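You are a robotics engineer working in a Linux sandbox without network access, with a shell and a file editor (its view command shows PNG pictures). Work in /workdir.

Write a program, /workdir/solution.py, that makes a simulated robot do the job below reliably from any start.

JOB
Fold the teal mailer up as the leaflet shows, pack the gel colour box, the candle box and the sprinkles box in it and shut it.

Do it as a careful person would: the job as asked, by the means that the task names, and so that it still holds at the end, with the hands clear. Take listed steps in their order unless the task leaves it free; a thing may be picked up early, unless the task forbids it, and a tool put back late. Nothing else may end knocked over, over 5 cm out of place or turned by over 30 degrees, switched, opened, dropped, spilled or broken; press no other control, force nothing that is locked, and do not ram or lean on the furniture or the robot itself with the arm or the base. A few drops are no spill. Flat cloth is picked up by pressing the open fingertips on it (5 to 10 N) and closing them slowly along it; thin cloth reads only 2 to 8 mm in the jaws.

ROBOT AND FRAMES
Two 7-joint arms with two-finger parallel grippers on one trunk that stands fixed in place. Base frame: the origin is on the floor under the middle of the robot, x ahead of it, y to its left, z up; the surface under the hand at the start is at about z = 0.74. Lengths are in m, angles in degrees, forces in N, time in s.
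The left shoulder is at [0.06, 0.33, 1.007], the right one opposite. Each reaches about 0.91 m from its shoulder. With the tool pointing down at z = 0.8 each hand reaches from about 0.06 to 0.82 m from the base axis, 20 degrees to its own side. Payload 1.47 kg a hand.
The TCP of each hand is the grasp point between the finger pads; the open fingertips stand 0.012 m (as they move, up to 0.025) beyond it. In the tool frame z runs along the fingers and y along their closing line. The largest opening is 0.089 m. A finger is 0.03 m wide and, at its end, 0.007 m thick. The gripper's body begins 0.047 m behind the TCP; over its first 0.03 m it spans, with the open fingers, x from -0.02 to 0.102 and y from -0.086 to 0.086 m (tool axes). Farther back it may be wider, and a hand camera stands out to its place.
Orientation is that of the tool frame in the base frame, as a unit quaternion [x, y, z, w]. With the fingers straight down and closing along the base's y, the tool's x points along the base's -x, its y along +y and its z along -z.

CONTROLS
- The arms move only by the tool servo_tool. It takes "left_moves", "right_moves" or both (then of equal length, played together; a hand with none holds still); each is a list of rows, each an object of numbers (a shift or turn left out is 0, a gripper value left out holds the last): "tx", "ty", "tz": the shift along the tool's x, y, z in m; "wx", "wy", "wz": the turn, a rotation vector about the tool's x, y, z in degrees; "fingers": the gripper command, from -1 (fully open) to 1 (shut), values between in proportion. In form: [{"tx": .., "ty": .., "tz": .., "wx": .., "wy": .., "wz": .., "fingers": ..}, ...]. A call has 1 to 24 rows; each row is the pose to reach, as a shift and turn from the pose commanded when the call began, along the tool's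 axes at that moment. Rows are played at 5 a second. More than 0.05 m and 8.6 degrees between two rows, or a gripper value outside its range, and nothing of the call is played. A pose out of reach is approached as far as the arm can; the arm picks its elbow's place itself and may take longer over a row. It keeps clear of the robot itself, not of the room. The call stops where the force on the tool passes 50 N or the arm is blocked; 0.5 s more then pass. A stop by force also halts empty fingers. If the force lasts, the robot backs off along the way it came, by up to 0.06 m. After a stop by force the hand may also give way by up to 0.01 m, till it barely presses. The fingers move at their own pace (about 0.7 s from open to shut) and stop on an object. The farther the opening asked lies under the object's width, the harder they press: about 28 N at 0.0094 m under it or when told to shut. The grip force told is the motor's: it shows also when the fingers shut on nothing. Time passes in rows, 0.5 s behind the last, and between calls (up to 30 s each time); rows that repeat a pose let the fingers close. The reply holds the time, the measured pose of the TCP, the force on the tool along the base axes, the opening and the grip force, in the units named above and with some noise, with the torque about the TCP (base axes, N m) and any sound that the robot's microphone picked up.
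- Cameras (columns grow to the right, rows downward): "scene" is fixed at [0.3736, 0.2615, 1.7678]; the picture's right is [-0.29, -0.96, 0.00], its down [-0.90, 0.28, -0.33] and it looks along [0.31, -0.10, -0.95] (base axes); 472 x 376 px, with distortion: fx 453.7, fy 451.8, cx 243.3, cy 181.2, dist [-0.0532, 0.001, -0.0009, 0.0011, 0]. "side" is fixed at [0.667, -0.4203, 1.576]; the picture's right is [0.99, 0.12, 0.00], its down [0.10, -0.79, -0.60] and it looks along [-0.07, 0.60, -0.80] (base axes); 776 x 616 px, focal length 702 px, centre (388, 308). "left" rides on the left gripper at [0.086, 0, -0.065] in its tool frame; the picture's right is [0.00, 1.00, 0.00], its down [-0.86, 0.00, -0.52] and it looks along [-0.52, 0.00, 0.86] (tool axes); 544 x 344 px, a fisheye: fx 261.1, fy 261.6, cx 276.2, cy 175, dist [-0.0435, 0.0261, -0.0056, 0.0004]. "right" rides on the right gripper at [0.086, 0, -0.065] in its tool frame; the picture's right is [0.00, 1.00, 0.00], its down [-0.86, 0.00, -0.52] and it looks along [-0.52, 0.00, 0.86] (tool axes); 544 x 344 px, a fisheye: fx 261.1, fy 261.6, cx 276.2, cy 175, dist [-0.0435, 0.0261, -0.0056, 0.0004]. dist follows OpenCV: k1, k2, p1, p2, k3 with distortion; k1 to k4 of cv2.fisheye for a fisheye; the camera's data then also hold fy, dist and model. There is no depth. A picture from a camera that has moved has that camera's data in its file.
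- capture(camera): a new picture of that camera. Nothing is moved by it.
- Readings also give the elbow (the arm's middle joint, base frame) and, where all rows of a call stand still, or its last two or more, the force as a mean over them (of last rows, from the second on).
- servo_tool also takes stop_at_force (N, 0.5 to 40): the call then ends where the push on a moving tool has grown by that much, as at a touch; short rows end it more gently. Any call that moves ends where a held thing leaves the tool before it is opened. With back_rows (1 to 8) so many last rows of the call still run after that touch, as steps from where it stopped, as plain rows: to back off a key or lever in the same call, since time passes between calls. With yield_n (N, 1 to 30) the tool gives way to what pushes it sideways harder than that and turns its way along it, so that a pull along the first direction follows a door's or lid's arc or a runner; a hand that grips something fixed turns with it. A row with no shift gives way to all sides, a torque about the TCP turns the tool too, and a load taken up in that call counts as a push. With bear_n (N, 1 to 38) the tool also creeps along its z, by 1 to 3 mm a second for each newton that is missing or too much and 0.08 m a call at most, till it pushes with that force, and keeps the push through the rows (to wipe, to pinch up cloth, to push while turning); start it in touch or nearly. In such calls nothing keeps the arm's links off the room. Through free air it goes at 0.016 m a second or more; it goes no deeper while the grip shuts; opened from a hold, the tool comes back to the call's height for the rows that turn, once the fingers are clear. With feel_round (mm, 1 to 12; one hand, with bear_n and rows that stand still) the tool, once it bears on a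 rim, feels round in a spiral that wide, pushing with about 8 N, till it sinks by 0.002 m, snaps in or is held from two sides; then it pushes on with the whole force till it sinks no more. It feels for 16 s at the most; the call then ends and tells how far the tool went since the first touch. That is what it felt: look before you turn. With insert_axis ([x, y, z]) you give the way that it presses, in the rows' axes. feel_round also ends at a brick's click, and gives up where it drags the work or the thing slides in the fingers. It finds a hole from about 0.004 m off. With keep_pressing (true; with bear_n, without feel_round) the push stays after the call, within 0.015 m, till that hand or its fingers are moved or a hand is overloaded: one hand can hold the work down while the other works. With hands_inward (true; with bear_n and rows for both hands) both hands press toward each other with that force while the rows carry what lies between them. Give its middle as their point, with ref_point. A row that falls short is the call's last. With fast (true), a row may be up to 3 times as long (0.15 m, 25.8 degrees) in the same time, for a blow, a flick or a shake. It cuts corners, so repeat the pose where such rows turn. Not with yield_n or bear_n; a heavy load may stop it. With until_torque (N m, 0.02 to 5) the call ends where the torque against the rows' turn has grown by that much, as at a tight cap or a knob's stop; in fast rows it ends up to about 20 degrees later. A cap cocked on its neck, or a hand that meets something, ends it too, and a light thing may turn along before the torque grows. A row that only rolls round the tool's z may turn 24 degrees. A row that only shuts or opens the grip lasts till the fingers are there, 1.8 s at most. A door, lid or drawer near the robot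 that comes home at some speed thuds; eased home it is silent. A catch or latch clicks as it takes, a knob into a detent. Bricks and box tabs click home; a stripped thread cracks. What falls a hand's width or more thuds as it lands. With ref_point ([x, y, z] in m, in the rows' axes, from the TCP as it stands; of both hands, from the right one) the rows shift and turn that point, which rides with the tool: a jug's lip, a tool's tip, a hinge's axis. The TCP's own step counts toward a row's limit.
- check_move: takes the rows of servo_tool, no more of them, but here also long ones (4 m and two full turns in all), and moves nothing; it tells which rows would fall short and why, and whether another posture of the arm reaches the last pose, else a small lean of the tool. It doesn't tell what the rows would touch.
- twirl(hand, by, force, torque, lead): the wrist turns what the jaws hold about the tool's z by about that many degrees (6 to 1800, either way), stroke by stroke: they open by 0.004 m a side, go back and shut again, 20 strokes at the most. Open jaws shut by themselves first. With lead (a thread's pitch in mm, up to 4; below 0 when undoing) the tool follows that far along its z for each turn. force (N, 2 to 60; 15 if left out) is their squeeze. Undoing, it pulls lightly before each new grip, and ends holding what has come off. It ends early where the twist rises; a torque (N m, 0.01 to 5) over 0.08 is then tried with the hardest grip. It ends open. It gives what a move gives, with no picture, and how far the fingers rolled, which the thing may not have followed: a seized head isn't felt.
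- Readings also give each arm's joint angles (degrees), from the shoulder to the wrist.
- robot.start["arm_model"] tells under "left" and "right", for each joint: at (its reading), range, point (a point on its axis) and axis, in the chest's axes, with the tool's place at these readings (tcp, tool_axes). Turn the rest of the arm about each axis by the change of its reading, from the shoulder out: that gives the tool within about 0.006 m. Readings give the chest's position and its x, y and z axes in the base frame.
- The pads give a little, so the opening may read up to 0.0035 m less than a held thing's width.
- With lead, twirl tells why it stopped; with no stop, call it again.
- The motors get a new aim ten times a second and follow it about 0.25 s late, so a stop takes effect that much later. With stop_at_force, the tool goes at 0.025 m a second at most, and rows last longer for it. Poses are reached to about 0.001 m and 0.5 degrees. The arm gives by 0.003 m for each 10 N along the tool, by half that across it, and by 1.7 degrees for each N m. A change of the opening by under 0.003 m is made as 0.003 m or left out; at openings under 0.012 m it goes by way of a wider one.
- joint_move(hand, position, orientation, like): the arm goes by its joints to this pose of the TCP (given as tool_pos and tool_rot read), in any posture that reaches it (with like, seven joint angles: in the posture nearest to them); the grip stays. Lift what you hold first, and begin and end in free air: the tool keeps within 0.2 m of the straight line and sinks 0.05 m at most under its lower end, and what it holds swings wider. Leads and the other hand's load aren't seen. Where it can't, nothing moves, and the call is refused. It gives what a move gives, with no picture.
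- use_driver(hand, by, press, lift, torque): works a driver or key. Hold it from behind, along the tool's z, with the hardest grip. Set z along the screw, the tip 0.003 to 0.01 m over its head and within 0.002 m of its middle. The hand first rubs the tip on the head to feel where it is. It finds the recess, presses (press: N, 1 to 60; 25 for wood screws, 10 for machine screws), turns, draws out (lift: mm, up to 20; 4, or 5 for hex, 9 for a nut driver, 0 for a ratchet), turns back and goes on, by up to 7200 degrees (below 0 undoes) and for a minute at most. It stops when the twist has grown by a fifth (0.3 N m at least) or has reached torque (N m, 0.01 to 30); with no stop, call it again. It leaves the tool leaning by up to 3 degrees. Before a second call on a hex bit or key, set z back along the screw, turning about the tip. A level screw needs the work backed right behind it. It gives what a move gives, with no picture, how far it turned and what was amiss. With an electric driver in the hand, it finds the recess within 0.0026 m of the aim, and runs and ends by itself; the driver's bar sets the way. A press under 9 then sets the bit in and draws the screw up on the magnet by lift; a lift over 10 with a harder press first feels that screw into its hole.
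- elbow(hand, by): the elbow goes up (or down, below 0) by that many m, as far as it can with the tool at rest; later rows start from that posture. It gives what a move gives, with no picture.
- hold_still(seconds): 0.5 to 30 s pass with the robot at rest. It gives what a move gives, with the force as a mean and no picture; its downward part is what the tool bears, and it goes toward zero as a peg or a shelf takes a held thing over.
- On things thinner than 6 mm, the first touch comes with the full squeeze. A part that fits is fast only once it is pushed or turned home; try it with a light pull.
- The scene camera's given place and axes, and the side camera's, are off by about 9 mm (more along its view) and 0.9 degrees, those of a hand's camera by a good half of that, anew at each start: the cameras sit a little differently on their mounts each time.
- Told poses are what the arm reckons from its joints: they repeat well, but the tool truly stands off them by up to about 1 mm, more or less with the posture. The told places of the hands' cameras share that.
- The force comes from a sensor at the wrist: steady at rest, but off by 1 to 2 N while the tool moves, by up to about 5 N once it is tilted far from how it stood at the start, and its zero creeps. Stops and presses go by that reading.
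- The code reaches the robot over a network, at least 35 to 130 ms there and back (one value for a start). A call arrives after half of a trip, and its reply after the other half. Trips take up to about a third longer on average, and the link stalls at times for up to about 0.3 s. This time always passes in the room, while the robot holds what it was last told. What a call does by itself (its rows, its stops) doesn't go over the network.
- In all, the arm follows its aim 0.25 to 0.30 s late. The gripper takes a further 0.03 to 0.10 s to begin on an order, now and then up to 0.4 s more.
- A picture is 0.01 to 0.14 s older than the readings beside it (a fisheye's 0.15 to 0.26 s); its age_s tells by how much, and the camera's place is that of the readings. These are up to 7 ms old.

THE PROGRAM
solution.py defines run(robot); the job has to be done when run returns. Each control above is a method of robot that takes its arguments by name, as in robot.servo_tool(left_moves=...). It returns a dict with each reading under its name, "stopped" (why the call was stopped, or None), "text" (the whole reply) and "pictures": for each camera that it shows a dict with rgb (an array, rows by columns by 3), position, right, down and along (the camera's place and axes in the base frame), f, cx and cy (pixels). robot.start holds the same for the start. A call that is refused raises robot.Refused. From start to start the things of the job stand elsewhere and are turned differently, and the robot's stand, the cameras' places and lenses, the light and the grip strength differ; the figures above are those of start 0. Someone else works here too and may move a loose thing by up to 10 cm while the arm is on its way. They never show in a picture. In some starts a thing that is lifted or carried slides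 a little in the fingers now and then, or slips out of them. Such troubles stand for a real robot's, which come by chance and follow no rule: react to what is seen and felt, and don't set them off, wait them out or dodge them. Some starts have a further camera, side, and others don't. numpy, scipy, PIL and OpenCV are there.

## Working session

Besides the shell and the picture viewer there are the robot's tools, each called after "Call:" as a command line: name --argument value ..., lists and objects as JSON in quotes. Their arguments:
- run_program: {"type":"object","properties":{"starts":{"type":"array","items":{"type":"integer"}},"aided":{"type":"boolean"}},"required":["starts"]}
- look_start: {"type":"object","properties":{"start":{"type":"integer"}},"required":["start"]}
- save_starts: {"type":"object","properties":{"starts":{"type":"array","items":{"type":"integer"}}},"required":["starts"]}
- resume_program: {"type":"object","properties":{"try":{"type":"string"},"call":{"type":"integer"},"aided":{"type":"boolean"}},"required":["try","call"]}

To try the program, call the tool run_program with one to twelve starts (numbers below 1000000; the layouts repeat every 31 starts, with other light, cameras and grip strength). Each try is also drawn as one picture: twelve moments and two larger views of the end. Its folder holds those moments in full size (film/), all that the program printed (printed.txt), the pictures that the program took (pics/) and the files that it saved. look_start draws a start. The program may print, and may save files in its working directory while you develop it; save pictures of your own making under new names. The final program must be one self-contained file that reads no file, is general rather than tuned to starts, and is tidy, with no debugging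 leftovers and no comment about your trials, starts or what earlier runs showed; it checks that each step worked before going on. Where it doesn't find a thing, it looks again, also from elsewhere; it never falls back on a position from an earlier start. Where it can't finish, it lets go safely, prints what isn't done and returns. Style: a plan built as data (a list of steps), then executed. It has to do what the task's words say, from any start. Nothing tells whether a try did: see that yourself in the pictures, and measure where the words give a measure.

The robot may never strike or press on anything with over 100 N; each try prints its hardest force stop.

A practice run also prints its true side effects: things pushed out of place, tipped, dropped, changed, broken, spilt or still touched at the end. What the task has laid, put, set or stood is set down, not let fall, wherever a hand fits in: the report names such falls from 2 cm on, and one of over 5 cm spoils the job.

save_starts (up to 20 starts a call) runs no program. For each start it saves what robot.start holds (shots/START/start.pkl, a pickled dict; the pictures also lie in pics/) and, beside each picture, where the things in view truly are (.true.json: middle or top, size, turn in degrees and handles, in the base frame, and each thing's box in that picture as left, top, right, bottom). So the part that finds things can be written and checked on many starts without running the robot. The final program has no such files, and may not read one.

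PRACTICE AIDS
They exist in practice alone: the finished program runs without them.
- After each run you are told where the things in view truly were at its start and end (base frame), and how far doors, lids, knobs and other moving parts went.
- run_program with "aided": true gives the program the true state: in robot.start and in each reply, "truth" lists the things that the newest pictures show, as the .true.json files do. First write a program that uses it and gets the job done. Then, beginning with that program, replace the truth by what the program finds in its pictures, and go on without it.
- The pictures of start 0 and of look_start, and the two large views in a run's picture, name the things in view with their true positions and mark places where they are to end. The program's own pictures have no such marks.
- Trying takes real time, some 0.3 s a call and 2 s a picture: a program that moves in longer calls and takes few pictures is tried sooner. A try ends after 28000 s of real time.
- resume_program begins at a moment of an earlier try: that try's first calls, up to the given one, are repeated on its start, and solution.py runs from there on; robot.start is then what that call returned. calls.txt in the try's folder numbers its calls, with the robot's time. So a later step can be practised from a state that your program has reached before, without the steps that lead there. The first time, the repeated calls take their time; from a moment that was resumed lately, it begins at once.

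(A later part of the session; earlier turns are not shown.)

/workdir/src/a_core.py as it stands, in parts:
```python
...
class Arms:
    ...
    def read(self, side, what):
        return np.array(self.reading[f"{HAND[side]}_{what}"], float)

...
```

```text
truly, at the start (base frame, m): teal mailer middle [0.487, 0.076, 0.741], turned -71.0 degrees; gel colour box middle [0.608, -0.291, 0.757], turned -88.0 degrees; teal mailer inside top [0.491, 0.078, 0.743], turned -71.0 degrees; candle box middle [0.424, -0.291, 0.757], turned -87.0 degrees; sprinkles box middle [0.516, -0.291, 0.758], turned -94.0 degrees; teal mailer front wall middle [0.392, 0.044, 0.741], turned to 0.0 degrees (shut 90.0, open 0.0); teal mailer back wall middle [0.582, 0.109, 0.741], turned to -0.0 degrees (shut 90.0, open 0.0); teal mailer left outer wall middle [0.441, 0.211, 0.741], turned to 0.0 degrees (shut 90.0, open 0.0); teal mailer left front ear middle [0.349, 0.172, 0.741], turned to -0.0 degrees (shut 90.0, open 0.0); teal mailer right outer wall middle [0.533, -0.058, 0.741], turned to 0.0 degrees (shut 90.0, open 0.0); teal mailer right front ear middle [0.437, -0.083, 0.741], turned to -0.0 degrees (shut 90.0, open 0.0); teal mailer left wall top middle [0.429, 0.247, 0.741], turned to 0.0 degrees (shut 90.0, open 0.0); teal mailer left back ear middle [0.537, 0.236, 0.741], turned to 0.0 degrees (shut 90.0, open 0.0); teal mailer right wall top middle [0.545, -0.094, 0.741], turned to 0.0 degrees (shut 90.0, open 0.0); teal mailer right back ear middle [0.625, -0.019, 0.741], turned to 0.0 degrees (shut 90.0, open 0.0); teal mailer left inner wall middle [0.417, 0.281, 0.741], turned to 0.0 degrees (shut 90.0, open 0.0)
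truly, at the end (base frame, m): teal mailer middle [0.48, 0.132, 0.741], turned -90.0 degrees; gel colour box middle [0.481, 0.194, 0.752], turned 0.0 degrees; teal mailer inside top [0.484, 0.132, 0.743], turned -90.0 degrees; candle box middle [0.481, 0.073, 0.752], turned 1.0 degrees; sprinkles box middle [0.479, 0.13, 0.753], turned 0.0 degrees; teal mailer left wall top middle [0.48, 0.237, 0.81], turned to 84.6 degrees (shut 90.0, open 0.0); teal mailer left outer wall middle [0.48, 0.24, 0.776], turned to 89.6 degrees (shut 90.0, open 0.0); teal mailer left inner wall middle [0.48, 0.233, 0.777], turned to 94.8 degrees (shut 90.0, open 0.0); teal mailer left lid wing middle [0.48, 0.229, 0.782], turned to 89.1 degrees (shut 90.0, open 0.0); teal mailer left back ear middle [0.516, 0.237, 0.774], turned to 89.6 degrees (shut 90.0, open 0.0); teal mailer left front ear middle [0.443, 0.237, 0.775], turned to 89.6 degrees (shut 90.0, open 0.0); teal mailer lid middle [0.48, 0.132, 0.807], turned to 90.7 degrees (shut 90.0, open 0.0); teal mailer back wall middle [0.546, 0.132, 0.776], turned to 91.1 degrees (shut 90.0, open 0.0); teal mailer tuck flap middle [0.416, 0.132, 0.775], turned to 88.9 degrees (shut 90.0, open 0.0); teal mailer front wall middle [0.413, 0.132, 0.775], turned to 89.2 degrees (shut 90.0, open 0.0); teal mailer right wall top middle [0.48, 0.027, 0.81], turned to 82.9 degrees (shut 90.0, open 0.0)
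truly, parts that move: teal mailer front wall turns from 90 (shut) to 0 (open) degrees: 0 at the start, 0 to 135 on the way, 89.2 at the end; teal mailer back wall turns from 90 (shut) to 0 (open) degrees: -0 at the start, -1.6 to 125.4 on the way, 91.1 at the end; teal mailer left outer wall turns from 90 (shut) to 0 (open) degrees: 0 at the start, 0 to 90.4 on the way, 89.6 at the end; teal mailer left front ear turns from 90 (shut) to 0 (open) degrees: -0 at the start, -1.7 to 155.8 on the way, 89.6 at the end; teal mailer right outer wall turns from 90 (shut) to 0 (open) degrees: 0 at the start, -0.5 to 90.4 on the way, 89.6 at the end; teal mailer right front ear turns from 90 (shut) to 0 (open) degrees: -0 at the start, -1.7 to 160.2 on the way, 89.6 at the end; teal mailer left wall top turns from 90 (shut) to 0 (open) degrees: 0 at the start, -0.6 to 85.9 on the way, 84.6 at the end; teal mailer left back ear turns from 90 (shut) to 0 (open) degrees: 0 at the start, -1.6 to 159.8 on the way, 89.6 at the end

start 1034: the program ran to its end; ended at 686 s after 436 calls; force stops 0; side effects: none; picture: runs/070_start1034/film.png
truly, at the start (base frame, m): teal mailer middle [0.522, 0.248, 0.741], turned -61.0 degrees; gel colour box middle [0.476, -0.267, 0.757], turned -175.0 degrees; teal mailer inside top [0.525, 0.25, 0.743], turned -61.0 degrees; candle box middle [0.466, -0.083, 0.757], turned -174.0 degrees; sprinkles box middle [0.471, -0.175, 0.758], turned 179.0 degrees; black slate board middle [0.471, -0.175, 0.744], turned -177.0 degrees; teal mailer front wall middle [0.434, 0.2, 0.741], turned to 0.0 degrees (shut 90.0, open 0.0); teal mailer left front ear middle [0.37, 0.318, 0.741], turned to -0.0 degrees (shut 90.0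, open 0.0); teal mailer right inner wall middle [0.627, 0.059, 0.741], turned to 0.0 degrees (shut 90.0, open 0.0); teal mailer right front ear middle [0.5, 0.082, 0.741], turned to -0.0 degrees (shut 90.0, open 0.0); teal mailer left outer wall middle [0.453, 0.373, 0.741], turned to 0.0 degrees (shut 90.0, open 0.0); teal mailer right wall top middle [0.609, 0.091, 0.741], turned to 0.0 degrees (shut 90.0, open 0.0); teal mailer right outer wall middle [0.591, 0.124, 0.741], turned to 0.0 degrees (shut 90.0, open 0.0); teal mailer left wall top middle [0.435, 0.406, 0.741], turned to 0.0 degrees (shut 90.0, open 0.0); teal mailer back wall middle [0.61, 0.297, 0.741], turned to -0.0 degrees (shut 90.0, open 0.0); teal mailer left inner wall middle [0.417, 0.438, 0.741], turned to 0.0 degrees (shut 90.0, open 0.0)
truly, at the end (base frame, m): teal mailer middle [0.483, 0.127, 0.741], turned -91.0 degrees; gel colour box middle [0.483, 0.187, 0.752], turned -1.0 degrees; teal mailer inside top [0.487, 0.127, 0.743], turned -91.0 degrees; candle box middle [0.484, 0.064, 0.752], turned -180.0 degrees; sprinkles box middle [0.482, 0.125, 0.753], turned 180.0 degrees; teal mailer left wall top middle [0.484, 0.233, 0.81], turned to 87.2 degrees (shut 90.0, open 0.0); teal mailer left outer wall middle [0.485, 0.236, 0.776], turned to 89.6 degrees (shut 90.0, open 0.0); teal mailer left inner wall middle [0.484, 0.229, 0.776], turned to 92.2 degrees (shut 90.0, open 0.0); teal mailer left lid wing middle [0.484, 0.225, 0.782], turned to 89.1 degrees (shut 90.0, open 0.0); teal mailer left front ear middle [0.448, 0.233, 0.775], turned to 89.6 degrees (shut 90.0, open 0.0); teal mailer left back ear middle [0.52, 0.232, 0.774], turned to 89.6 degrees (shut 90.0, open 0.0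); teal mailer lid middle [0.484, 0.127, 0.807], turned to 90.8 degrees (shut 90.0, open 0.0); black slate board middle [0.471, -0.175, 0.744], turned -177.0 degrees; teal mailer tuck flap middle [0.419, 0.128, 0.775], turned to 88.9 degrees (shut 90.0, open 0.0); teal mailer front wall middle [0.416, 0.128, 0.775], turned to 89.2 degrees (shut 90.0, open 0.0); teal mailer back wall middle [0.549, 0.127, 0.776], turned to 91.1 degrees (shut 90.0, open 0.0)
truly, parts that move: teal mailer front wall turns from 90 (shut) to 0 (open) degrees: 0 at the start, 0 to 132.3 on the way, 89.2 at the end; teal mailer left front ear turns from 90 (shut) to 0 (open) degrees: -0 at the start, -0 to 157.1 on the way, 89.6 at the end; teal mailer right inner wall turns from 90 (shut) to 0 (open) degrees: 0 at the start, 0 to 135 on the way, 94.6 at the end; teal mailer right front ear turns from 90 (shut) to 0 (open) degrees: -0 at the start, -0 to 159.9 on the way, 89.6 at the end; teal mailer left outer wall turns from 90 (shut) to 0 (open) degrees: 0 at the start, 0 to 90.4 on the way, 89.6 at the end; teal mailer right wall top turns from 90 (shut) to 0 (open) degrees: 0 at the start, 0 to 90 on the way, 84.7 at the end; teal mailer right outer wall turns from 90 (shut) to 0 (open) degrees: 0 at the start, -0.5 to 90.5 on the way, 89.6 at the end; teal mailer left wall top turns from 90 (shut) to 0 (open) degrees: 0 at the start, -2.1 to 88.2 on the way, 87.2 at the end

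start 1035: the program ran to its end; ended at 680 s after 420 calls; force stops 0; side effects: none; picture: runs/070_start1035/film.png
truly, at the start (base frame, m): teal mailer middle [0.564, 0.179, 0.741], turned -17.0 degrees; gel colour box middle [0.65, -0.137, 0.757], turned -68.0 degrees; teal mailer inside top [0.565, 0.183, 0.743], turned -17.0 degrees; candle box middle [0.477, -0.201, 0.757], turned -67.0 degrees; sprinkles box middle [0.563, -0.169, 0.758], turned -74.0 degrees; black slate board middle [0.563, -0.169, 0.744], turned -70.0 degrees; teal mailer left front ear middle [0.406, 0.122, 0.741], turned to -0.0 degrees (shut 90.0, open 0.0); teal mailer left outer wall middle [0.428, 0.22, 0.741], turned to 0.0 degrees (shut 90.0, open 0.0); teal mailer left wall top middle [0.392, 0.23, 0.741], turned to 0.0 degrees (shut 90.0, open 0.0); teal mailer left inner wall middle [0.357, 0.241, 0.741], turned to 0.0 degrees (shut 90.0, open 0.0); teal mailer front wall middle [0.535, 0.083, 0.741], turned to 0.0 degrees (shut 90.0, open 0.0); teal mailer left back ear middle [0.463, 0.312, 0.741], turned to 0.0 degrees (shut 90.0, open 0.0); teal mailer back wall middle [0.593, 0.275, 0.741], turned to -0.0 degrees (shut 90.0, open 0.0); teal mailer left lid wing middle [0.504, 0.406, 0.741], turned to 0.0 degrees (shut 90.0, open 0.0); teal mailer right front ear middle [0.665, 0.045, 0.741], turned to -0.0 degrees (shut 90.0, open 0.0); teal mailer right outer wall middle [0.701, 0.138, 0.741], turned to 0.0 degrees (shut 90.0, open 0.0)
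truly, at the end (base frame, m): teal mailer middle [0.478, 0.133, 0.741], turned -91.0 degrees; gel colour box middle [0.479, 0.195, 0.752], turned -1.0 degrees; teal mailer inside top [0.482, 0.133, 0.743], turned -91.0 degrees; candle box middle [0.478, 0.069, 0.752], turned -1.0 degrees; sprinkles box middle [0.478, 0.131, 0.753], turned -1.0 degrees; teal mailer left wall top middle [0.48, 0.238, 0.81], turned to 86.6 degrees (shut 90.0, open 0.0); teal mailer left outer wall middle [0.48, 0.242, 0.776], turned to 89.6 degrees (shut 90.0, open 0.0); teal mailer left inner wall middle [0.48, 0.234, 0.776], turned to 92.8 degrees (shut 90.0, open 0.0); teal mailer left lid wing middle [0.48, 0.23, 0.782], turned to 90.9 degrees (shut 90.0, open 0.0); teal mailer left back ear middle [0.516, 0.237, 0.774], turned to 89.6 degrees (shut 90.0, open 0.0); teal mailer left front ear middle [0.443, 0.239, 0.775], turned to 89.6 degrees (shut 90.0, open 0.0); teal mailer lid middle [0.479, 0.133, 0.807], turned to 90.7 degrees (shut 90.0, open 0.0); teal mailer back wall middle [0.544, 0.132, 0.776], turned to 91.1 degrees (shut 90.0, open 0.0); teal mailer tuck flap middle [0.414, 0.134, 0.775], turned to 88.9 degrees (shut 90.0, open 0.0); teal mailer front wall middle [0.411, 0.134, 0.775], turned to 89.2 degrees (shut 90.0, open 0.0); teal mailer right wall top middle [0.477, 0.028, 0.81], turned to 88.2 degrees (shut 90.0, open 0.0)
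truly, parts that move: teal mailer left front ear turns from 90 (shut) to 0 (open) degrees: -0 at the start, -0.6 to 157 on the way, 89.6 at the end; teal mailer left outer wall turns from 90 (shut) to 0 (open) degrees: 0 at the start, 0 to 90.4 on the way, 89.6 at the end; teal mailer left wall top turns from 90 (shut) to 0 (open) degrees: 0 at the start, -2.9 to 88.5 on the way, 86.6 at the end; teal mailer left inner wall turns from 90 (shut) to 0 (open) degrees: 0 at the start, 0 to 135.9 on the way, 92.8 at the end; teal mailer front wall turns from 90 (shut) to 0 (open) degrees: 0 at the start, 0 to 134.5 on the way, 89.2 at the end; teal mailer left back ear turns from 90 (shut) to 0 (open) degrees: 0 at the start, -1.5 to 160.5 on the way, 89.6 at the end; teal mailer back wall turns from 90 (shut) to 0 (open) degrees: -0 at the start, -1.5 to 126.6 on the way, 91.1 at the end; teal mailer left lid wing turns from 90 (shut) to 0 (open) degrees: 0 at the start, 0 to 153.4 on the way, 90.9 at the end

start 1036: the program ran to its end; ended at 793 s after 478 calls; force stops 1, the hardest at 50 N; side effects: none; picture: runs/070_start1036/film.png
truly, at the start (base frame, m): teal mailer middle [0.536, 0.194, 0.741], turned -71.0 degrees; gel colour box middle [0.496, -0.279, 0.757], turned 129.0 degrees; teal mailer inside top [0.54, 0.195, 0.743], turned -71.0 degrees; candle box middle [0.644, -0.169, 0.757], turned 130.0 degrees; sprinkles box middle [0.57, -0.224, 0.758], turned 123.0 degrees; teal mailer front wall middle [0.442, 0.161, 0.741], turned to 0.0 degrees (shut 90.0, open 0.0); teal mailer left front ear middle [0.398, 0.289, 0.741], turned to -0.0 degrees (shut 90.0, open 0.0); teal mailer left outer wall middle [0.489, 0.328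, 0.741], turned to 0.0 degrees (shut 90.0, open 0.0); teal mailer right front ear middle [0.487, 0.034, 0.741], turned to -0.0 degrees (shut 90.0, open 0.0); teal mailer back wall middle [0.631, 0.227, 0.741], turned to -0.0 degrees (shut 90.0, open 0.0); teal mailer left wall top middle [0.477, 0.364, 0.741], turned to 0.0 degrees (shut 90.0, open 0.0); teal mailer right outer wall middle [0.583, 0.059, 0.741], turned to 0.0 degrees (shut 90.0, open 0.0); teal mailer left back ear middle [0.586, 0.354, 0.741], turned to 0.0 degrees (shut 90.0, open 0.0); teal mailer left inner wall middle [0.465, 0.398, 0.741], turned to 0.0 degrees (shut 90.0, open 0.0); teal mailer right wall top middle [0.596, 0.024, 0.741], turned to 0.0 degrees (shut 90.0, open 0.0); black slate board middle [0.57, -0.224, 0.744], turned 127.0 degrees
truly, at the end (base frame, m): teal mailer middle [0.482, 0.148, 0.741], turned -91.0 degrees; gel colour box middle [0.486, 0.193, 0.752], turned 178.0 degrees; teal mailer inside top [0.486, 0.148, 0.743], turned -91.0 degrees; sprinkles box middle [0.482, 0.141, 0.753], turned 178.0 degrees; teal mailer left wall top middle [0.484, 0.253, 0.81], turned to 87.7 degrees (shut 90.0, open 0.0); teal mailer left outer wall middle [0.484, 0.257, 0.776], turned to 89.6 degrees (shut 90.0, open 0.0); teal mailer left inner wall middle [0.484, 0.25, 0.776], turned to 91.7 degrees (shut 90.0, open 0.0); teal mailer left back ear middle [0.52, 0.253, 0.774], turned to 89.6 degrees (shut 90.0, open 0.0); teal mailer left lid wing middle [0.484, 0.246, 0.782], turned to 89.1 degrees (shut 90.0, open 0.0); teal mailer left front ear middle [0.447, 0.254, 0.775], turned to 89.6 degrees (shut 90.0, open 0.0); teal mailer lid middle [0.482, 0.148, 0.807], turned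 to 90.8 degrees (shut 90.0, open 0.0); teal mailer back wall middle [0.548, 0.147, 0.776], turned to 91.1 degrees (shut 90.0, open 0.0); teal mailer tuck flap middle [0.418, 0.149, 0.774], turned to 88.9 degrees (shut 90.0, open 0.0); teal mailer front wall middle [0.415, 0.149, 0.775], turned to 89.2 degrees (shut 90.0, open 0.0); teal mailer right wall top middle [0.48, 0.043, 0.81], turned to 87.1 degrees (shut 90.0, open 0.0); black slate board middle [0.57, -0.224, 0.744], turned 127.0 degrees
truly, parts that move: teal mailer front wall turns from 90 (shut) to 0 (open) degrees: 0 at the start, 0 to 134.8 on the way, 89.2 at the end; teal mailer left front ear turns from 90 (shut) to 0 (open) degrees: -0 at the start, -1.3 to 155 on the way, 89.6 at the end; teal mailer left outer wall turns from 90 (shut) to 0 (open) degrees: 0 at the start, 0 to 90.4 on the way, 89.6 at the end; teal mailer right front ear turns from 90 (shut) to 0 (open) degrees: -0 at the start, -1.3 to 157.2 on the way, 89.6 at the end; teal mailer back wall turns from 90 (shut) to 0 (open) degrees: -0 at the start, -1.6 to 130.2 on the way, 91.1 at the end; teal mailer left wall top turns from 90 (shut) to 0 (open) degrees: 0 at the start, -0.5 to 89.1 on the way, 87.7 at the end; teal mailer right outer wall turns from 90 (shut) to 0 (open) degrees: 0 at the start, -0.8 to 90.4 on the way, 89.6 at the end; teal mailer left back ear turns from 90 (shut) to 0 (open) degrees: 0 at the start, 0 to 159.7 on the way, 89.6 at the end
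```

```bash
cd /workdir/src; cp ../final_v2.py ../solution.py; python3 /tmp/pw.py 070; grep -H "stopped\|PRINT Could\|PRINT Not" ../runs/070_*/log.txt | grep -v "put_in:18" | sed 's/  */ /g' | cut -c9-200
```

```text
070_start1016  tool 106.1,-1.3,83.0 w41.2 F4.9 bw 82.6 fw 86.8 | bw 84.6 fw 89.0 click F22 click F24 rwt 86 lwt 88
070_start1017  tool 106.7,-2.5,85.3 w40.0 F3.3 bw 83.2 fw 83.7 | bw 87.2 fw 88.1 click F22 click F19 rwt 88 lwt 88
070_start1019  tool 107.7,-2.3,83.0 w40.8 F4.3 bw 85.2 fw 89.9 | bw 86.7 fw 92.0 click F27 click F22 rwt 85 lwt 85
070_start1028  tool 109.2,-2.0,83.8 w41.6 F4.1 bw 83.8 fw 85.3 | bw 86.3 fw 88.7 click F22 click F20 rwt 92 lwt 89
070_start1029  tool 107.7,-0.9,84.2 w41.3 F4.0 bw 83.7 fw 85.2 | bw 86.8 fw 89.1 click F23 click F26 rwt 89 lwt 84
070_start1030  tool 107.4,-0.9,84.1 w42.8 F4.3 bw 83.2 fw 86.8 | bw 85.4 fw 89.5 click F28 click F22 rwt 88 lwt 89
070_start1031  tool 107.6,-3.1,84.2 w42.4 F3.6 bw 82.4 fw 83.8 | bw 85.0 fw 87.1 click F25 click F21 rwt 88 lwt 88
070_start1032  tool 106.7,0.1,84.9 w42.0 F3.9 bw 84.1 fw 86.5 | bw 87.8 fw 91.0 click F24 click F20 rwt 89 lwt 88
070_start1033  tool 106.8,-3.9,83.9 w40.8 F4.5 bw 82.9 fw 86.7 | bw 84.8 fw 89.7 click F27 click F30 rwt 85 lwt 86
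070_start1034  tool 106.8,-3.0,84.0 w40.9 F3.8 bw 82.4 fw 85.6 | bw 85.9 fw 89.8 click F17 click F24 rwt 88 lwt 88
070_start1035  tool 107.3,-2.3,83.3 w41.6 F3.5 bw 85.6 fw 86.7 | bw 86.7 fw 88.3 click F23 click F17 rwt 90 lwt 88
070_start1036  tool 106.7,-0.8,83.1 w42.9 F4.7 bw 85.8 fw 89.4 | bw 87.2 fw 91.3 click F36 click F16 rwt 89 lwt 88
070_start1016/log.txt:#151 t287 pull_walls_up:6 bw=82 fw=85 rfe=92 L 0,0,1 R 0,0,4 stopped in row 7 (right hand): the held thing left the tool; the commanded pose is now the measured one
070_start1017/log.txt:#182 t315 roll_side:21 m536,210,741/-103/0 riw=134 row=89 rwt=10 L 0,0,2 R 0,0,0 stopped in row 7 (right hand): the held thing left the tool; the commanded pose is now th
070_start1019/log.txt:#181 t324 roll_side:21 m534,210,741/-103/0 fw=91 riw=133 row=89 rwt=11 L 1,-1,1 R -1,0,1 stopped in row 7 (right hand): the held thing left the tool; the commanded pose i
070_start1019/log.txt:#182 t325 roll_side:21 m535,210,742/-103/0 L 0,0,0 R 0,0,2 stopped in row 1 (right hand): the held thing left the tool; the commanded pose is now the measured one
070_start1019/log.txt:#190 t337 press_harder:3 m535,209,742/-103/0 L 1,-1,2 R 0,0,2 stopped in row 4 (right hand): the held thing left the tool; the commanded pose is now the measured one
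070_start1028/log.txt:#196 t343 press_harder:3 m534,209,742/-103/0 riw=94 rwt=86 L 0,1,0 R 0,0,1 stopped in row 3 (right hand): the held thing left the tool; the commanded pose is now the meas
070_start1028/log.txt:#198 t345 press_harder:3 m535,210,741/-103/0 riw=91 rwt=90 L 1,0,3 R -1,0,2 stopped in row 1 (right hand): the held thing left the tool; the commanded pose is now the mea
070_start1028/log.txt:#199 t348 press_harder:3 m535,210,742/-103/0 riw=89 rwt=91 L 1,-1,4 R -1,0,1 stopped in row 10 (right hand): the held thing left the tool; the commanded pose is now the m
070_start1028/log.txt:#200 t351 press_harder:3 riw=88 rwt=92 L 1,1,0 R -1,0,0 stopped in row 8 (right hand): the held thing left the tool; the commanded pose is now the measured one
070_start1029/log.txt:PRINT Could not raise the back wall: the fold ('wall', -1) stands at only 2 degrees
070_start1029/log.txt:#244 t420 press_harder:3 m534,212,742/-103/0 riw=92 rwt=88 L 0,0,2 R 0,0,1 stopped in row 4 (right hand): the held thing left the tool; the commanded pose is now the meas
070_start1030/log.txt:#230 t397 press_harder:3 m553,119,742/-97/0 liw=99 lwt=81 L 0,0,2 R 0,0,0 stopped in row 3 (left hand): the held thing left the tool; the commanded pose is now the measur
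070_start1032/log.txt:#185 t328 roll_side:21 m534,268,742/-103/0 rbe=90 riw=135 row=89 rwt=11 L 1,0,1 R -1,0,1 stopped in row 7 (right hand): the held thing left the tool; the commanded pose i
070_start1032/log.txt:#193 t340 press_harder:3 m535,269,742/-103/0 riw=94 rwt=86 L 2,0,4 R 1,0,2 stopped in row 3 (right hand): the held thing left the tool; the commanded pose is now the meas
070_start1032/log.txt:#195 t343 press_harder:3 m536,270,742/-103/0 riw=92 rwt=88 L 1,-1,3 R 0,0,1 stopped in row 3 (right hand): the held thing left the tool; the commanded pose is now the mea
070_start1035/log.txt:#189 t339 press_harder:3 m534,209,742/-103/0 riw=94 rwt=86 L 1,-1,1 R 0,0,3 stopped in row 3 (right hand): the held thing left the tool; the commanded pose is now the mea
070_start1035/log.txt:#191 t342 press_harder:3 m535,209,742/-103/0 riw=91 rwt=89 L 1,-2,2 R 0,1,2 stopped in row 3 (right hand): the held thing left the tool; the commanded pose is now the mea
070_start1036/log.txt:#68 t108 raise_back:18 m468,257,741/-94/0 bw=106 L 0,-1,2 R 0,2,0 stopped in row 5 (left hand): the force on the tool passed its limit at 50 N (the readings are from afte
070_start1036/log.txt:PRINT Could not raise the back wall: the fold ('wall', 1) stands at only 57 degrees
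070_start1036/log.txt:#343 t585 push_aside:9 gel=484,192,752/179/0 L 2,0,1 R -1,0,0 stopped in row 5 (right hand): the force on the tool changed by as much as was asked; the commanded pose now
```

```bash
cd /workdir/src; cat a_core.py b_*.py c_job.py > ../solution.py; awk 'length>120' ../solution.py; cp ../solution.py ../final_v3.py; wc ../solution.py; diff ../final_v2.py ../final_v3.py; python3 -c "import ast;ast.parse(open('/workdir/solution.py').read())"; cat /tmp/m.py
```

```text
 1486  8722 73193 ../solution.py
988,989c988,989
<                 + [self.at([-178, 0, 40], R, 30)], step=30)
<         self.pinch(LEFT, self.at([-178, 0, 40], R), CARD)
---
>                 + [self.at([-181.5, 0, 40], R, width) for width in (24, 12)], step=30)
>         self.pinch(LEFT, self.at([-181.5, 0, 40], R), CARD)
1186,1188c1186,1192
<                 for force, lean in ((24, 0), (24, 1.5), (28, 1.5), (32, 1.5), (35, 0), (38, 0), (40, 0), (41, 0)):
<                     if "click" not in self.arms.heard or self.arms.force(side)[2] < 32:
<                         self.press_harder(side, force, -side * lean)
---
>                 self.press_harder(side, 24)
>                 for force, lean in ((24, 1.5), (28, 1.5), (32, 1.5), (35, 0), (38, 0), (40, 0), (41, 0)):
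>                     self.press_harder(side, force, -side * lean)
>                     if "click" in self.arms.heard:
>                         break
>                 for force, lean in ((28, 1.5), (32, 1.5), (35, 0)):
>                     self.press_harder(side, force, -side * lean)
exec(open('/workdir/src/vlib.py').read())
import sys
ims=[];L=[]
for d in sorted(glob.glob(f'/workdir/runs/{sys.argv[1]}_*')):
    fs=sorted(f for f in glob.glob(d+'/pics/*.png'))
    names=[f.split('_')[-1][:-4] for f in fs]
    # last run of single right pictures
    k=max(i for i in range(2,len(fs)) if names[i]==names[i-1]==names[i-2]=='right')
    ims.append(cv2.imread(fs[k-1])[...,::-1]);L.append(d[-4:])
mosaic(ims,4,380,L)
```

```bash
cd /workdir; sed -n 1,420p solution.py
```

```text
"""Fold the teal mailer, pack three small boxes in it and shut it.

Lengths are in mm, angles in degrees and forces in N. The mailer's frame has its origin on the
table under the middle of the floor panel, X to the right, Y toward the lid and Z up.
"""
import re
import time
from collections import namedtuple
from contextlib import suppress

import cv2
import numpy as np
from scipy.ndimage import map_coordinates
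from scipy.optimize import least_squares
from scipy.spatial.transform import Rotation

X, Y, Z = np.eye(3)
LEFT, RIGHT = -1, 1
HAND = {LEFT: "left", RIGHT: "right"}
OPEN = 89.0
TABLE = 740.0
JOINT_GIVE = np.array([0.3, 1.0, 1.5, 1.1, 0.5, 0.7, 0.0])  # mrad for each N m

Pose = namedtuple("Pose", "p R width")


class Failed(Exception):
    """A step did not work."""


class OutOfReach(Failed):
    """The arm, in its present posture, fell short of a pose."""


def require(condition, complaint):
    if not condition:
        raise Failed(complaint)


# ---------------------------------------------------------------------------------- geometry

def unit(v):
    v = np.asarray(v, float)
    return v / np.linalg.norm(v)


def rot(axis, degrees):
    return Rotation.from_rotvec(unit(axis) * np.radians(degrees)).as_matrix()


def turn_between(A, B):
    """The rotation vector, in degrees and in A's axes, that takes A to B."""
    return Rotation.from_matrix(A.T @ B).as_rotvec(degrees=True)


def cos_sin(degrees):
    return np.cos(np.radians(degrees)), np.sin(np.radians(degrees))


def wrap(degrees, period=360):
    return (degrees + period / 2) % period - period / 2


def attitude(camera=Y, right=0.0, front=0.0):
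    """Fingers down and the camera toward `camera`, then the wrist leant to the right and the front."""
    x = unit(camera)
    return rot(Y, right) @ rot(X, front) @ np.stack([x, np.cross(-Z, x), -Z], axis=1)


def tip_reach(width):
    """How far the fingertips stand beyond the TCP at this opening."""
    return np.sqrt(55.0 ** 2 - (width / 2 - 9) ** 2) - 30.04


class Frame:
    """A place and heading on the table."""

    def __init__(self, x, y, yaw):
        self.origin, self.yaw, self.R = np.array([x, y, TABLE]), yaw, rot(Z, yaw)

    def to_base(self, points):
        return np.asarray(points, float) @ self.R.T + self.origin

    def to_local(self, points):
        return (np.asarray(points, float) - self.origin) @ self.R

    def pose(self, tip, R, width=0.0, finger=0, edge=0):
        """The tool pose that puts a point of the fingertips at `tip`.

        `finger` (-1, 0, 1 along the tool's y) picks a pad or the middle between the two, and
        `edge` (along the tool's x) picks a corner of the tip or its middle.
        """
        R = self.R @ R
        return Pose(self.to_base(tip) - R @ [15.5 * edge, finger * width / 2, tip_reach(width)], R, width)

    def touching(self, point, normal, R):
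        """The tool pose in which the shut fingertips touch the card at `point`, from the side of `normal`."""
        reach = CARD / 2 + 15.5 * abs(normal @ R[:, 0]) + 7 * abs(normal @ R[:, 1])
        return self.pose(point + reach * normal, R)

    def turned(self, pose, pivot, axis, degrees):
        """`pose` carried round an axis of this frame."""
        Q, pivot = rot(self.R @ axis, degrees), self.to_base(pivot)
        return Pose(pivot + Q @ (pose.p - pivot), Q @ pose.R, pose.width)

    def carried(self, pose, other):
        """`pose` as it stands once this frame has been moved onto `other`."""
        return Pose(other.to_base(self.to_local(pose.p)), other.R @ self.R.T @ pose.R, pose.width)


BASE = Frame(0, 0, 0)


def shifted(pose, by, width=None):
    return Pose(pose.p + by, pose.R, pose.width if width is None else width)


def backed(pose, distance):
    return shifted(pose, -distance * pose.R[:, 2])


# -------------------------------------------------------------------------------------- arms

class Chain:
    """The kinematics of one arm, from the model that the robot gives."""

    def __init__(self, start, hand):
        model = start["arm_model"][hand]
        chest, at = np.array(start["chest axes"]), np.array(start["chest position"])
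        self.q0 = np.array(model["at"])
        self.low, self.high = np.array(model["range"]).T
        self.points = (np.array(model["point"]) @ chest + at) * 1000
        self.axes = np.array([unit(a @ chest) for a in np.array(model["axis"])])
        self.p0 = (np.array(model["tcp"]) @ chest + at) * 1000
        self.R0 = Rotation.from_quat(start[hand + "_tool_rot"]).as_matrix()

    def forward(self, q):
        """The tool's place and axes, and how its place and turn follow each joint."""
        R, t, points, axes = np.eye(3), np.zeros(3), [], []
        turns = Rotation.from_rotvec(self.axes * np.radians(q - self.q0)[:, None]).as_matrix()
        for axis, point, Q in zip(self.axes, self.points, turns):
            points.append(R @ point + t)
            axes.append(R @ axis)
            t, R = t + R @ (point - Q @ point), R @ Q
        p = R @ self.p0 + t
        return p, R @ self.R0, np.cross(axes, p - points).T, np.array(axes).T

    def solve(self, pose, q, rounds=60, elbow_up=0.05):
        """Joint angles for `pose` from the guess `q`, and by how much they miss it."""
        for _ in range(rounds):
            p, R, moves, turns = self.forward(q)
            error = np.r_[(pose.p - p) / 1000, 0.3 * Rotation.from_matrix(pose.R @ R.T).as_rotvec()]
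            J = np.r_[moves / 1000, 0.3 * turns, elbow_up * np.eye(7)[2:3]]
            wanted = np.r_[error, -elbow_up * np.radians(q[2])]
            change = np.degrees(np.linalg.solve(J.T @ J + 1e-4 * np.eye(7), J.T @ wanted))
            if np.abs(change).max() < 0.01:
                break
            q = q + change * min(1, 15 / np.abs(change).max())
        return q, np.linalg.norm(error) * 1000

    def posture(self, pose):
        """The plain elbow-up posture for `pose`, and by how much it misses it."""
        wrist = backed(pose, 250).p - self.points[0]
        q = np.array([np.degrees(np.arctan2(wrist[1], wrist[0])) * self.axes[0, 2], 10, 0, 110, 0, 60, 0])
        R = self.forward(q)[1]
        roll = np.degrees(np.arctan2(R[:, 1] @ pose.R[:, 0], R[:, 0] @ pose.R[:, 0]))
        q[6] = roll * np.sign(self.axes[6] @ self.R0[:, 2])
        q, miss = self.solve(pose, q)
        q[::2] = wrap(q[::2])
        return q, miss


class Arms:
    """Both arms, driven through lists of poses in the base frame."""

    def __init__(self, robot):
        self.robot, self.reading = robot, robot.start
        self.chain = {side: Chain(robot.start, name) for side, name in HAND.items()}
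        self.aim = {side: self.measured(side) for side in HAND}
        self.zero = {side: np.zeros(3) for side in HAND}
        self.heard = ""

    def read(self, side, what):
        return np.array(self.reading[f"{HAND[side]}_{what}"], float)

    def width(self, side):
        return float(self.read(side, "grip_width")) * 1000

    def measured(self, side):
        R = Rotation.from_quat(self.read(side, "tool_rot")).as_matrix()
        return Pose(self.read(side, "tool_pos") * 1000, R, self.width(side))

    def take_aim_from_readings(self, *sides):
        for side in sides:
            self.aim[side] = self.measured(side)._replace(width=self.aim[side].width)

    def tare(self, side):
        self.zero[side] = self.read(side, "force")

    def force(self, side):
        return self.read(side, "force") - self.zero[side]

    def give(self, side, force):
        """How far an arm yields to this force on its tool."""
        levers = self.chain[side].forward(self.read(side, "joint angles"))[2] / 1000
        return levers * JOINT_GIVE @ levers.T @ force + 0.12 * force

    def row(self, side, pose):
        aim = self.aim[side]
        values = np.r_[aim.R.T @ (pose.p - aim.p) / 1000, turn_between(aim.R, pose.R),
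                       np.clip(1 - 2 * pose.width / OPEN, -1, 1)]
        return dict(zip(("tx", "ty", "tz", "wx", "wy", "wz", "fingers"), map(float, values)))

    def subdivide(self, ways, step, turn):
        """Paths of equal length through each hand's poses, in rows of at most `step` and `turn`."""
        paths = {side: [self.aim[side]] for side in ways}
        for i in range(max(map(len, ways.values()))):
            legs = {side: (paths[side][-1], way[min(i, len(way) - 1)]) for side, way in ways.items()}
            rows = max(max(np.linalg.norm(b.p - a.p) / step, np.linalg.norm(turn_between(a.R, b.R)) / turn)
                       for a, b in legs.values())
            for side, (a, b) in legs.items():
                twist = turn_between(a.R, b.R)
                for f in np.linspace(0, 1, max(1, int(np.ceil(rows - 1e-6))) + 1)[1:]:
                    R = a.R @ Rotation.from_rotvec(twist * f, degrees=True).as_matrix()
                    paths[side].append(Pose(a.p + f * (b.p - a.p), R, a.width + f * (b.width - a.width)))
        return {side: path[1:] for side, path in paths.items()}

    def move(self, ways, step=48.0, turn=8.4, carrying=False):
        """Take each hand in `ways` through its pose or list of poses, all in time with each other.

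        A call also stops when card slides off the fingers, or when a jolt reaches the hand that holds
        still. Then both hands go on to where they were meant to be.
        """
        ways = {side: way if isinstance(way, list) else [way] for side, way in ways.items()}
        harmless = [HAND[side] + " hand" for side in HAND if side not in ways] + ["held thing left"] * (not carrying)
        stops = 0
        while all(ways.values()):
            paths = self.subdivide(ways, step, turn)
            self.reading = self.robot.servo_tool(
                **{HAND[side] + "_moves": [self.row(side, pose) for pose in path[:20]] for side, path in paths.items()})
            self.heard += self.reading["text"]
            self.aim.update({side: path[:20][-1] for side, path in paths.items()})
            ways = {side: path[20:] for side, path in paths.items()}
            stopped = self.reading["stopped"]
            if stopped:
                row, stops = re.search(r"row (\d+)", stopped), stops + 1
                ways = {side: paths[side][int(row[1]) - 1:] if row and side in paths else [self.aim[side]]
                        for side in HAND}
                self.take_aim_from_readings(*HAND)
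                require(row and stops < 4 and any(words in stopped for words in harmless), stopped)
            elif "out of reach" in self.reading["text"]:
                short = max(np.linalg.norm(self.aim[side].p - self.measured(side).p) for side in paths)
                self.take_aim_from_readings(*paths)
                if short > 8:
                    raise OutOfReach("a pose is out of reach")

    def feel(self, side, pose, force):
        """Go slowly toward `pose`, and tell whether the hand met this force on the way."""
        rows = [self.row(side, between) for between in self.subdivide({side: [pose]}, 3, 3)[side]]
        self.reading = self.robot.servo_tool(**{HAND[side] + "_moves": rows}, stop_at_force=force)
        self.aim[side] = pose
        if self.reading["stopped"]:
            self.take_aim_from_readings(*HAND)
        return bool(self.reading["stopped"])

    def travel(self, side, pose):
        """Go to a pose in free air by the joints, ending in the plain posture."""
        chain = self.chain[side]
        like = np.clip(chain.posture(pose)[0], chain.low, chain.high)
        try:
            self.reading = self.robot.joint_move(
                hand=HAND[side], position=(pose.p / 1000).tolist(),
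                orientation=Rotation.from_matrix(pose.R).as_quat().tolist(), like=like.tolist())
        except self.robot.Refused:
            self.move({side: pose})
            return
        self.take_aim_from_readings(side)
        require(not self.reading["stopped"], self.reading["stopped"])

    def wait(self, seconds):
        self.reading = self.robot.hold_still(seconds=float(seconds))


# ------------------------------------------------------------------------------------ mailer

FRONT, BACK = -1, 1
CARD = 3.0
HALF_LENGTH, HALF_DEPTH, HEIGHT = 108.3, 66.5, 68.3

Panel = namedtuple("Panel", "parent way hinge outline")


def mirrored(half, axis):
    """An outline made of `half` and its mirror image, with coordinate `axis` turned round."""
    half = np.array(half, float)
    return np.r_[half, (half * np.where(np.arange(2) == axis, -1, 1))[::-1]]


def cutting_pattern():
    """The panels of the flat blank: what each hangs on, which way it points, its crease and outline."""
    panels = {
        "floor": Panel(None, Y, 0, mirrored([(108.3, -66.5), (108.3, 66.5)], 0)),
        ("wall", FRONT): Panel("floor", -Y, 66.5, mirrored(
            [(105, -66.5), (105, -134.3), (11, -134.3), (9, -127.5), (3.5, -123.8)], 0)),
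        ("wall", BACK): Panel("floor", Y, 66.5, mirrored([(105, 66.5), (105, 134.8)], 0)),
        "lid": Panel(("wall", BACK), Y, 134.8, mirrored([(96.5, 134.8), (96.5, 264.5)], 0)),
        "flap": Panel("lid", Y, 264.5, mirrored(
            [(93, 264.5), (93, 309), (90.7, 317.5), (84.5, 323.7), (76, 326)], 0)),
    }
    ear = np.array([(105, 132.7), (141.5, 130.5), (166.5, 117), (166.5, 74.5), (163, 70.3), (105, 70.3)])
    wing = np.array([(96.3, 137), (105, 138), (120, 146), (135, 161), (147, 178), (156, 193), (156, 237), (96.3, 258)])
    for side in (LEFT, RIGHT):
        for end in (FRONT, BACK):
            panels["ear", side, end] = Panel(("wall", end), side * X, 105, ear * [side, end])
        panels["wing", side] = Panel("lid", side * X, 96.3, wing * [side, 1])
        parent = "floor"
        for name, (x0, y0), (x1, y1) in (("outer", (108.3, 68.5), (176.2, 68.5)), ("top", (176.2, 64.5), (183.1, 64.5)),
                                         ("inner", (183.1, 64.5), (249.7, 61.5))):
            panels[name, side] = Panel(parent, side * X, x0, mirrored([(side * x0, y0), (side * x1, y1)], 1))
            parent = name, side
    return panels


PANELS = cutting_pattern()


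def folded(angles):
    """For each panel, the turn and shift that take it from the flat blank to where these folds put it."""
    places = {None: (np.eye(3), np.zeros(3))}
    for name, panel in PANELS.items():
        R, t = places[panel.parent]
        if angles.get(name):
            Q, hinge = rot(np.cross(panel.way, Z), angles[name]), panel.hinge * panel.way + CARD / 2 * Z
            R, t = R @ Q, t + R @ (hinge - Q @ hinge)
        places[name] = R, t
    return places


def trace(outline, spacing):
    """Points along a closed outline, and the outline's direction at each."""
    points, ways = [], []
    for a, b in zip(outline, np.roll(outline, -1, axis=0)):
        count = int(np.linalg.norm(b - a) / spacing) + 1
        points += [a + (b - a) * (i + 0.5) / count for i in range(count)]
        ways += [unit(b - a)] * count
    return np.array(points), np.array(ways)


class Shape:
    """The edges of all panels, as points."""

    def __init__(self, spacing=7):
        traces = [trace(panel.outline, spacing) for panel in PANELS.values()]
        self.panel = np.concatenate([[i] * len(points) for i, (points, _) in enumerate(traces)])
        points, ways = map(np.concatenate, zip(*traces))
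        self.points, self.ways = np.c_[points, np.full(len(points), CARD / 2)], np.c_[ways, np.zeros(len(ways))]

    def place(self, frame, angles):
        """Where the points are, in the middle of the card, with the edge's direction and the card's normal."""
        places = folded(angles)
        R, t = (np.array([places[name][i] for name in PANELS])[self.panel] for i in (0, 1))
        return (frame.to_base(np.einsum("nij,nj->ni", R, self.points) + t),
                np.einsum("nij,nj->ni", R, self.ways) @ frame.R.T, R[:, :, 2] @ frame.R.T)

    def inside(self, angles):
        """Points spread over the faces of the panels, in the mailer's frame."""
        points = self.place(BASE, angles)[0] - BASE.origin
        middles = np.array([points[self.panel == i].mean(0) for i in range(len(PANELS))])[self.panel]
        share = np.resize([0.85, 0.7, 0.4, 0.85, 0.6], len(points))[:, None]
        return (middles + share * (points - middles))[::3]


SHAPE = Shape()


# ------------------------------------------------------------------------------------ vision

WOOD = np.array([1.0, 0.80, 0.58])  # the tint to which every camera's picture of the table is balanced
MOUNT_DOUBT = [7, 7, 9, 0.7, 0.7, 0.7]


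class View:
    """One picture, the place it was taken from, and what colour each pixel is."""

    def __init__(self, name, picture):
        self.name, self.picture = name, picture
        self.rgb = picture["rgb"].astype(np.float32)
        self.focal = np.array([picture["f"], picture.get("fy", picture["f"])])
        self.centre = np.array([picture["cx"], picture["cy"]])
        self.correct(np.zeros(6))

    def correct(self, error):
        """Allow for the camera sitting off its told place by this shift and turn, in its own axes."""
        told = Rotation.from_matrix(np.array([self.picture[axis] for axis in ("right", "down", "along")]).T)
        self.position = np.array(self.picture["position"]) * 1000 + told.apply(error[:3])
        self.axes = (told * Rotation.from_rotvec(error[3:], degrees=True)).as_matrix()

    def project(self, points):
        x, y, z = np.moveaxis((points - self.position) @ self.axes, -1, 0)
        if self.picture.get("model") == "fisheye":
            r = np.hypot(x, y) + 1e-9
            theta = np.arctan2(r, z)
            scale = theta * np.polyval([*self.picture["dist"][::-1], 1], np.minimum(theta, 1.2) ** 2) / r
            x, y = x * scale, y * scale
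        else:
            k1, k2, p1, p2, k3 = self.picture.get("dist", np.zeros(5))
            x, y = x / z, y / z
            r2 = np.minimum(x * x + y * y, 0.7)
            scale = 1 + r2 * (k1 + r2 * (k2 + r2 * k3))
            x, y = (x * scale + 2 * p1 * x * y + p2 * (r2 + 2 * x * x),
                    y * scale + p1 * (r2 + 2 * y * y) + 2 * p2 * x * y)
        return np.stack([x, y], -1) * self.focal + self.centre

    def table_tint(self):
        """The median colour of the wood in view."""
        spots = np.stack(np.meshgrid(np.arange(380, 800, 6), np.arange(-400, 600, 6), [TABLE]), -1)
        colours = sample(self.rgb, self.project(spots)).reshape(-1, 3)
        red, green, blue = colours.T
        wooden = (red > 1.1 * green) & (green > 1.15 * blue) & (blue > 25) & (red < 253)
        require(wooden.sum() > 200, f"the {self.name} camera does not show the table")
```

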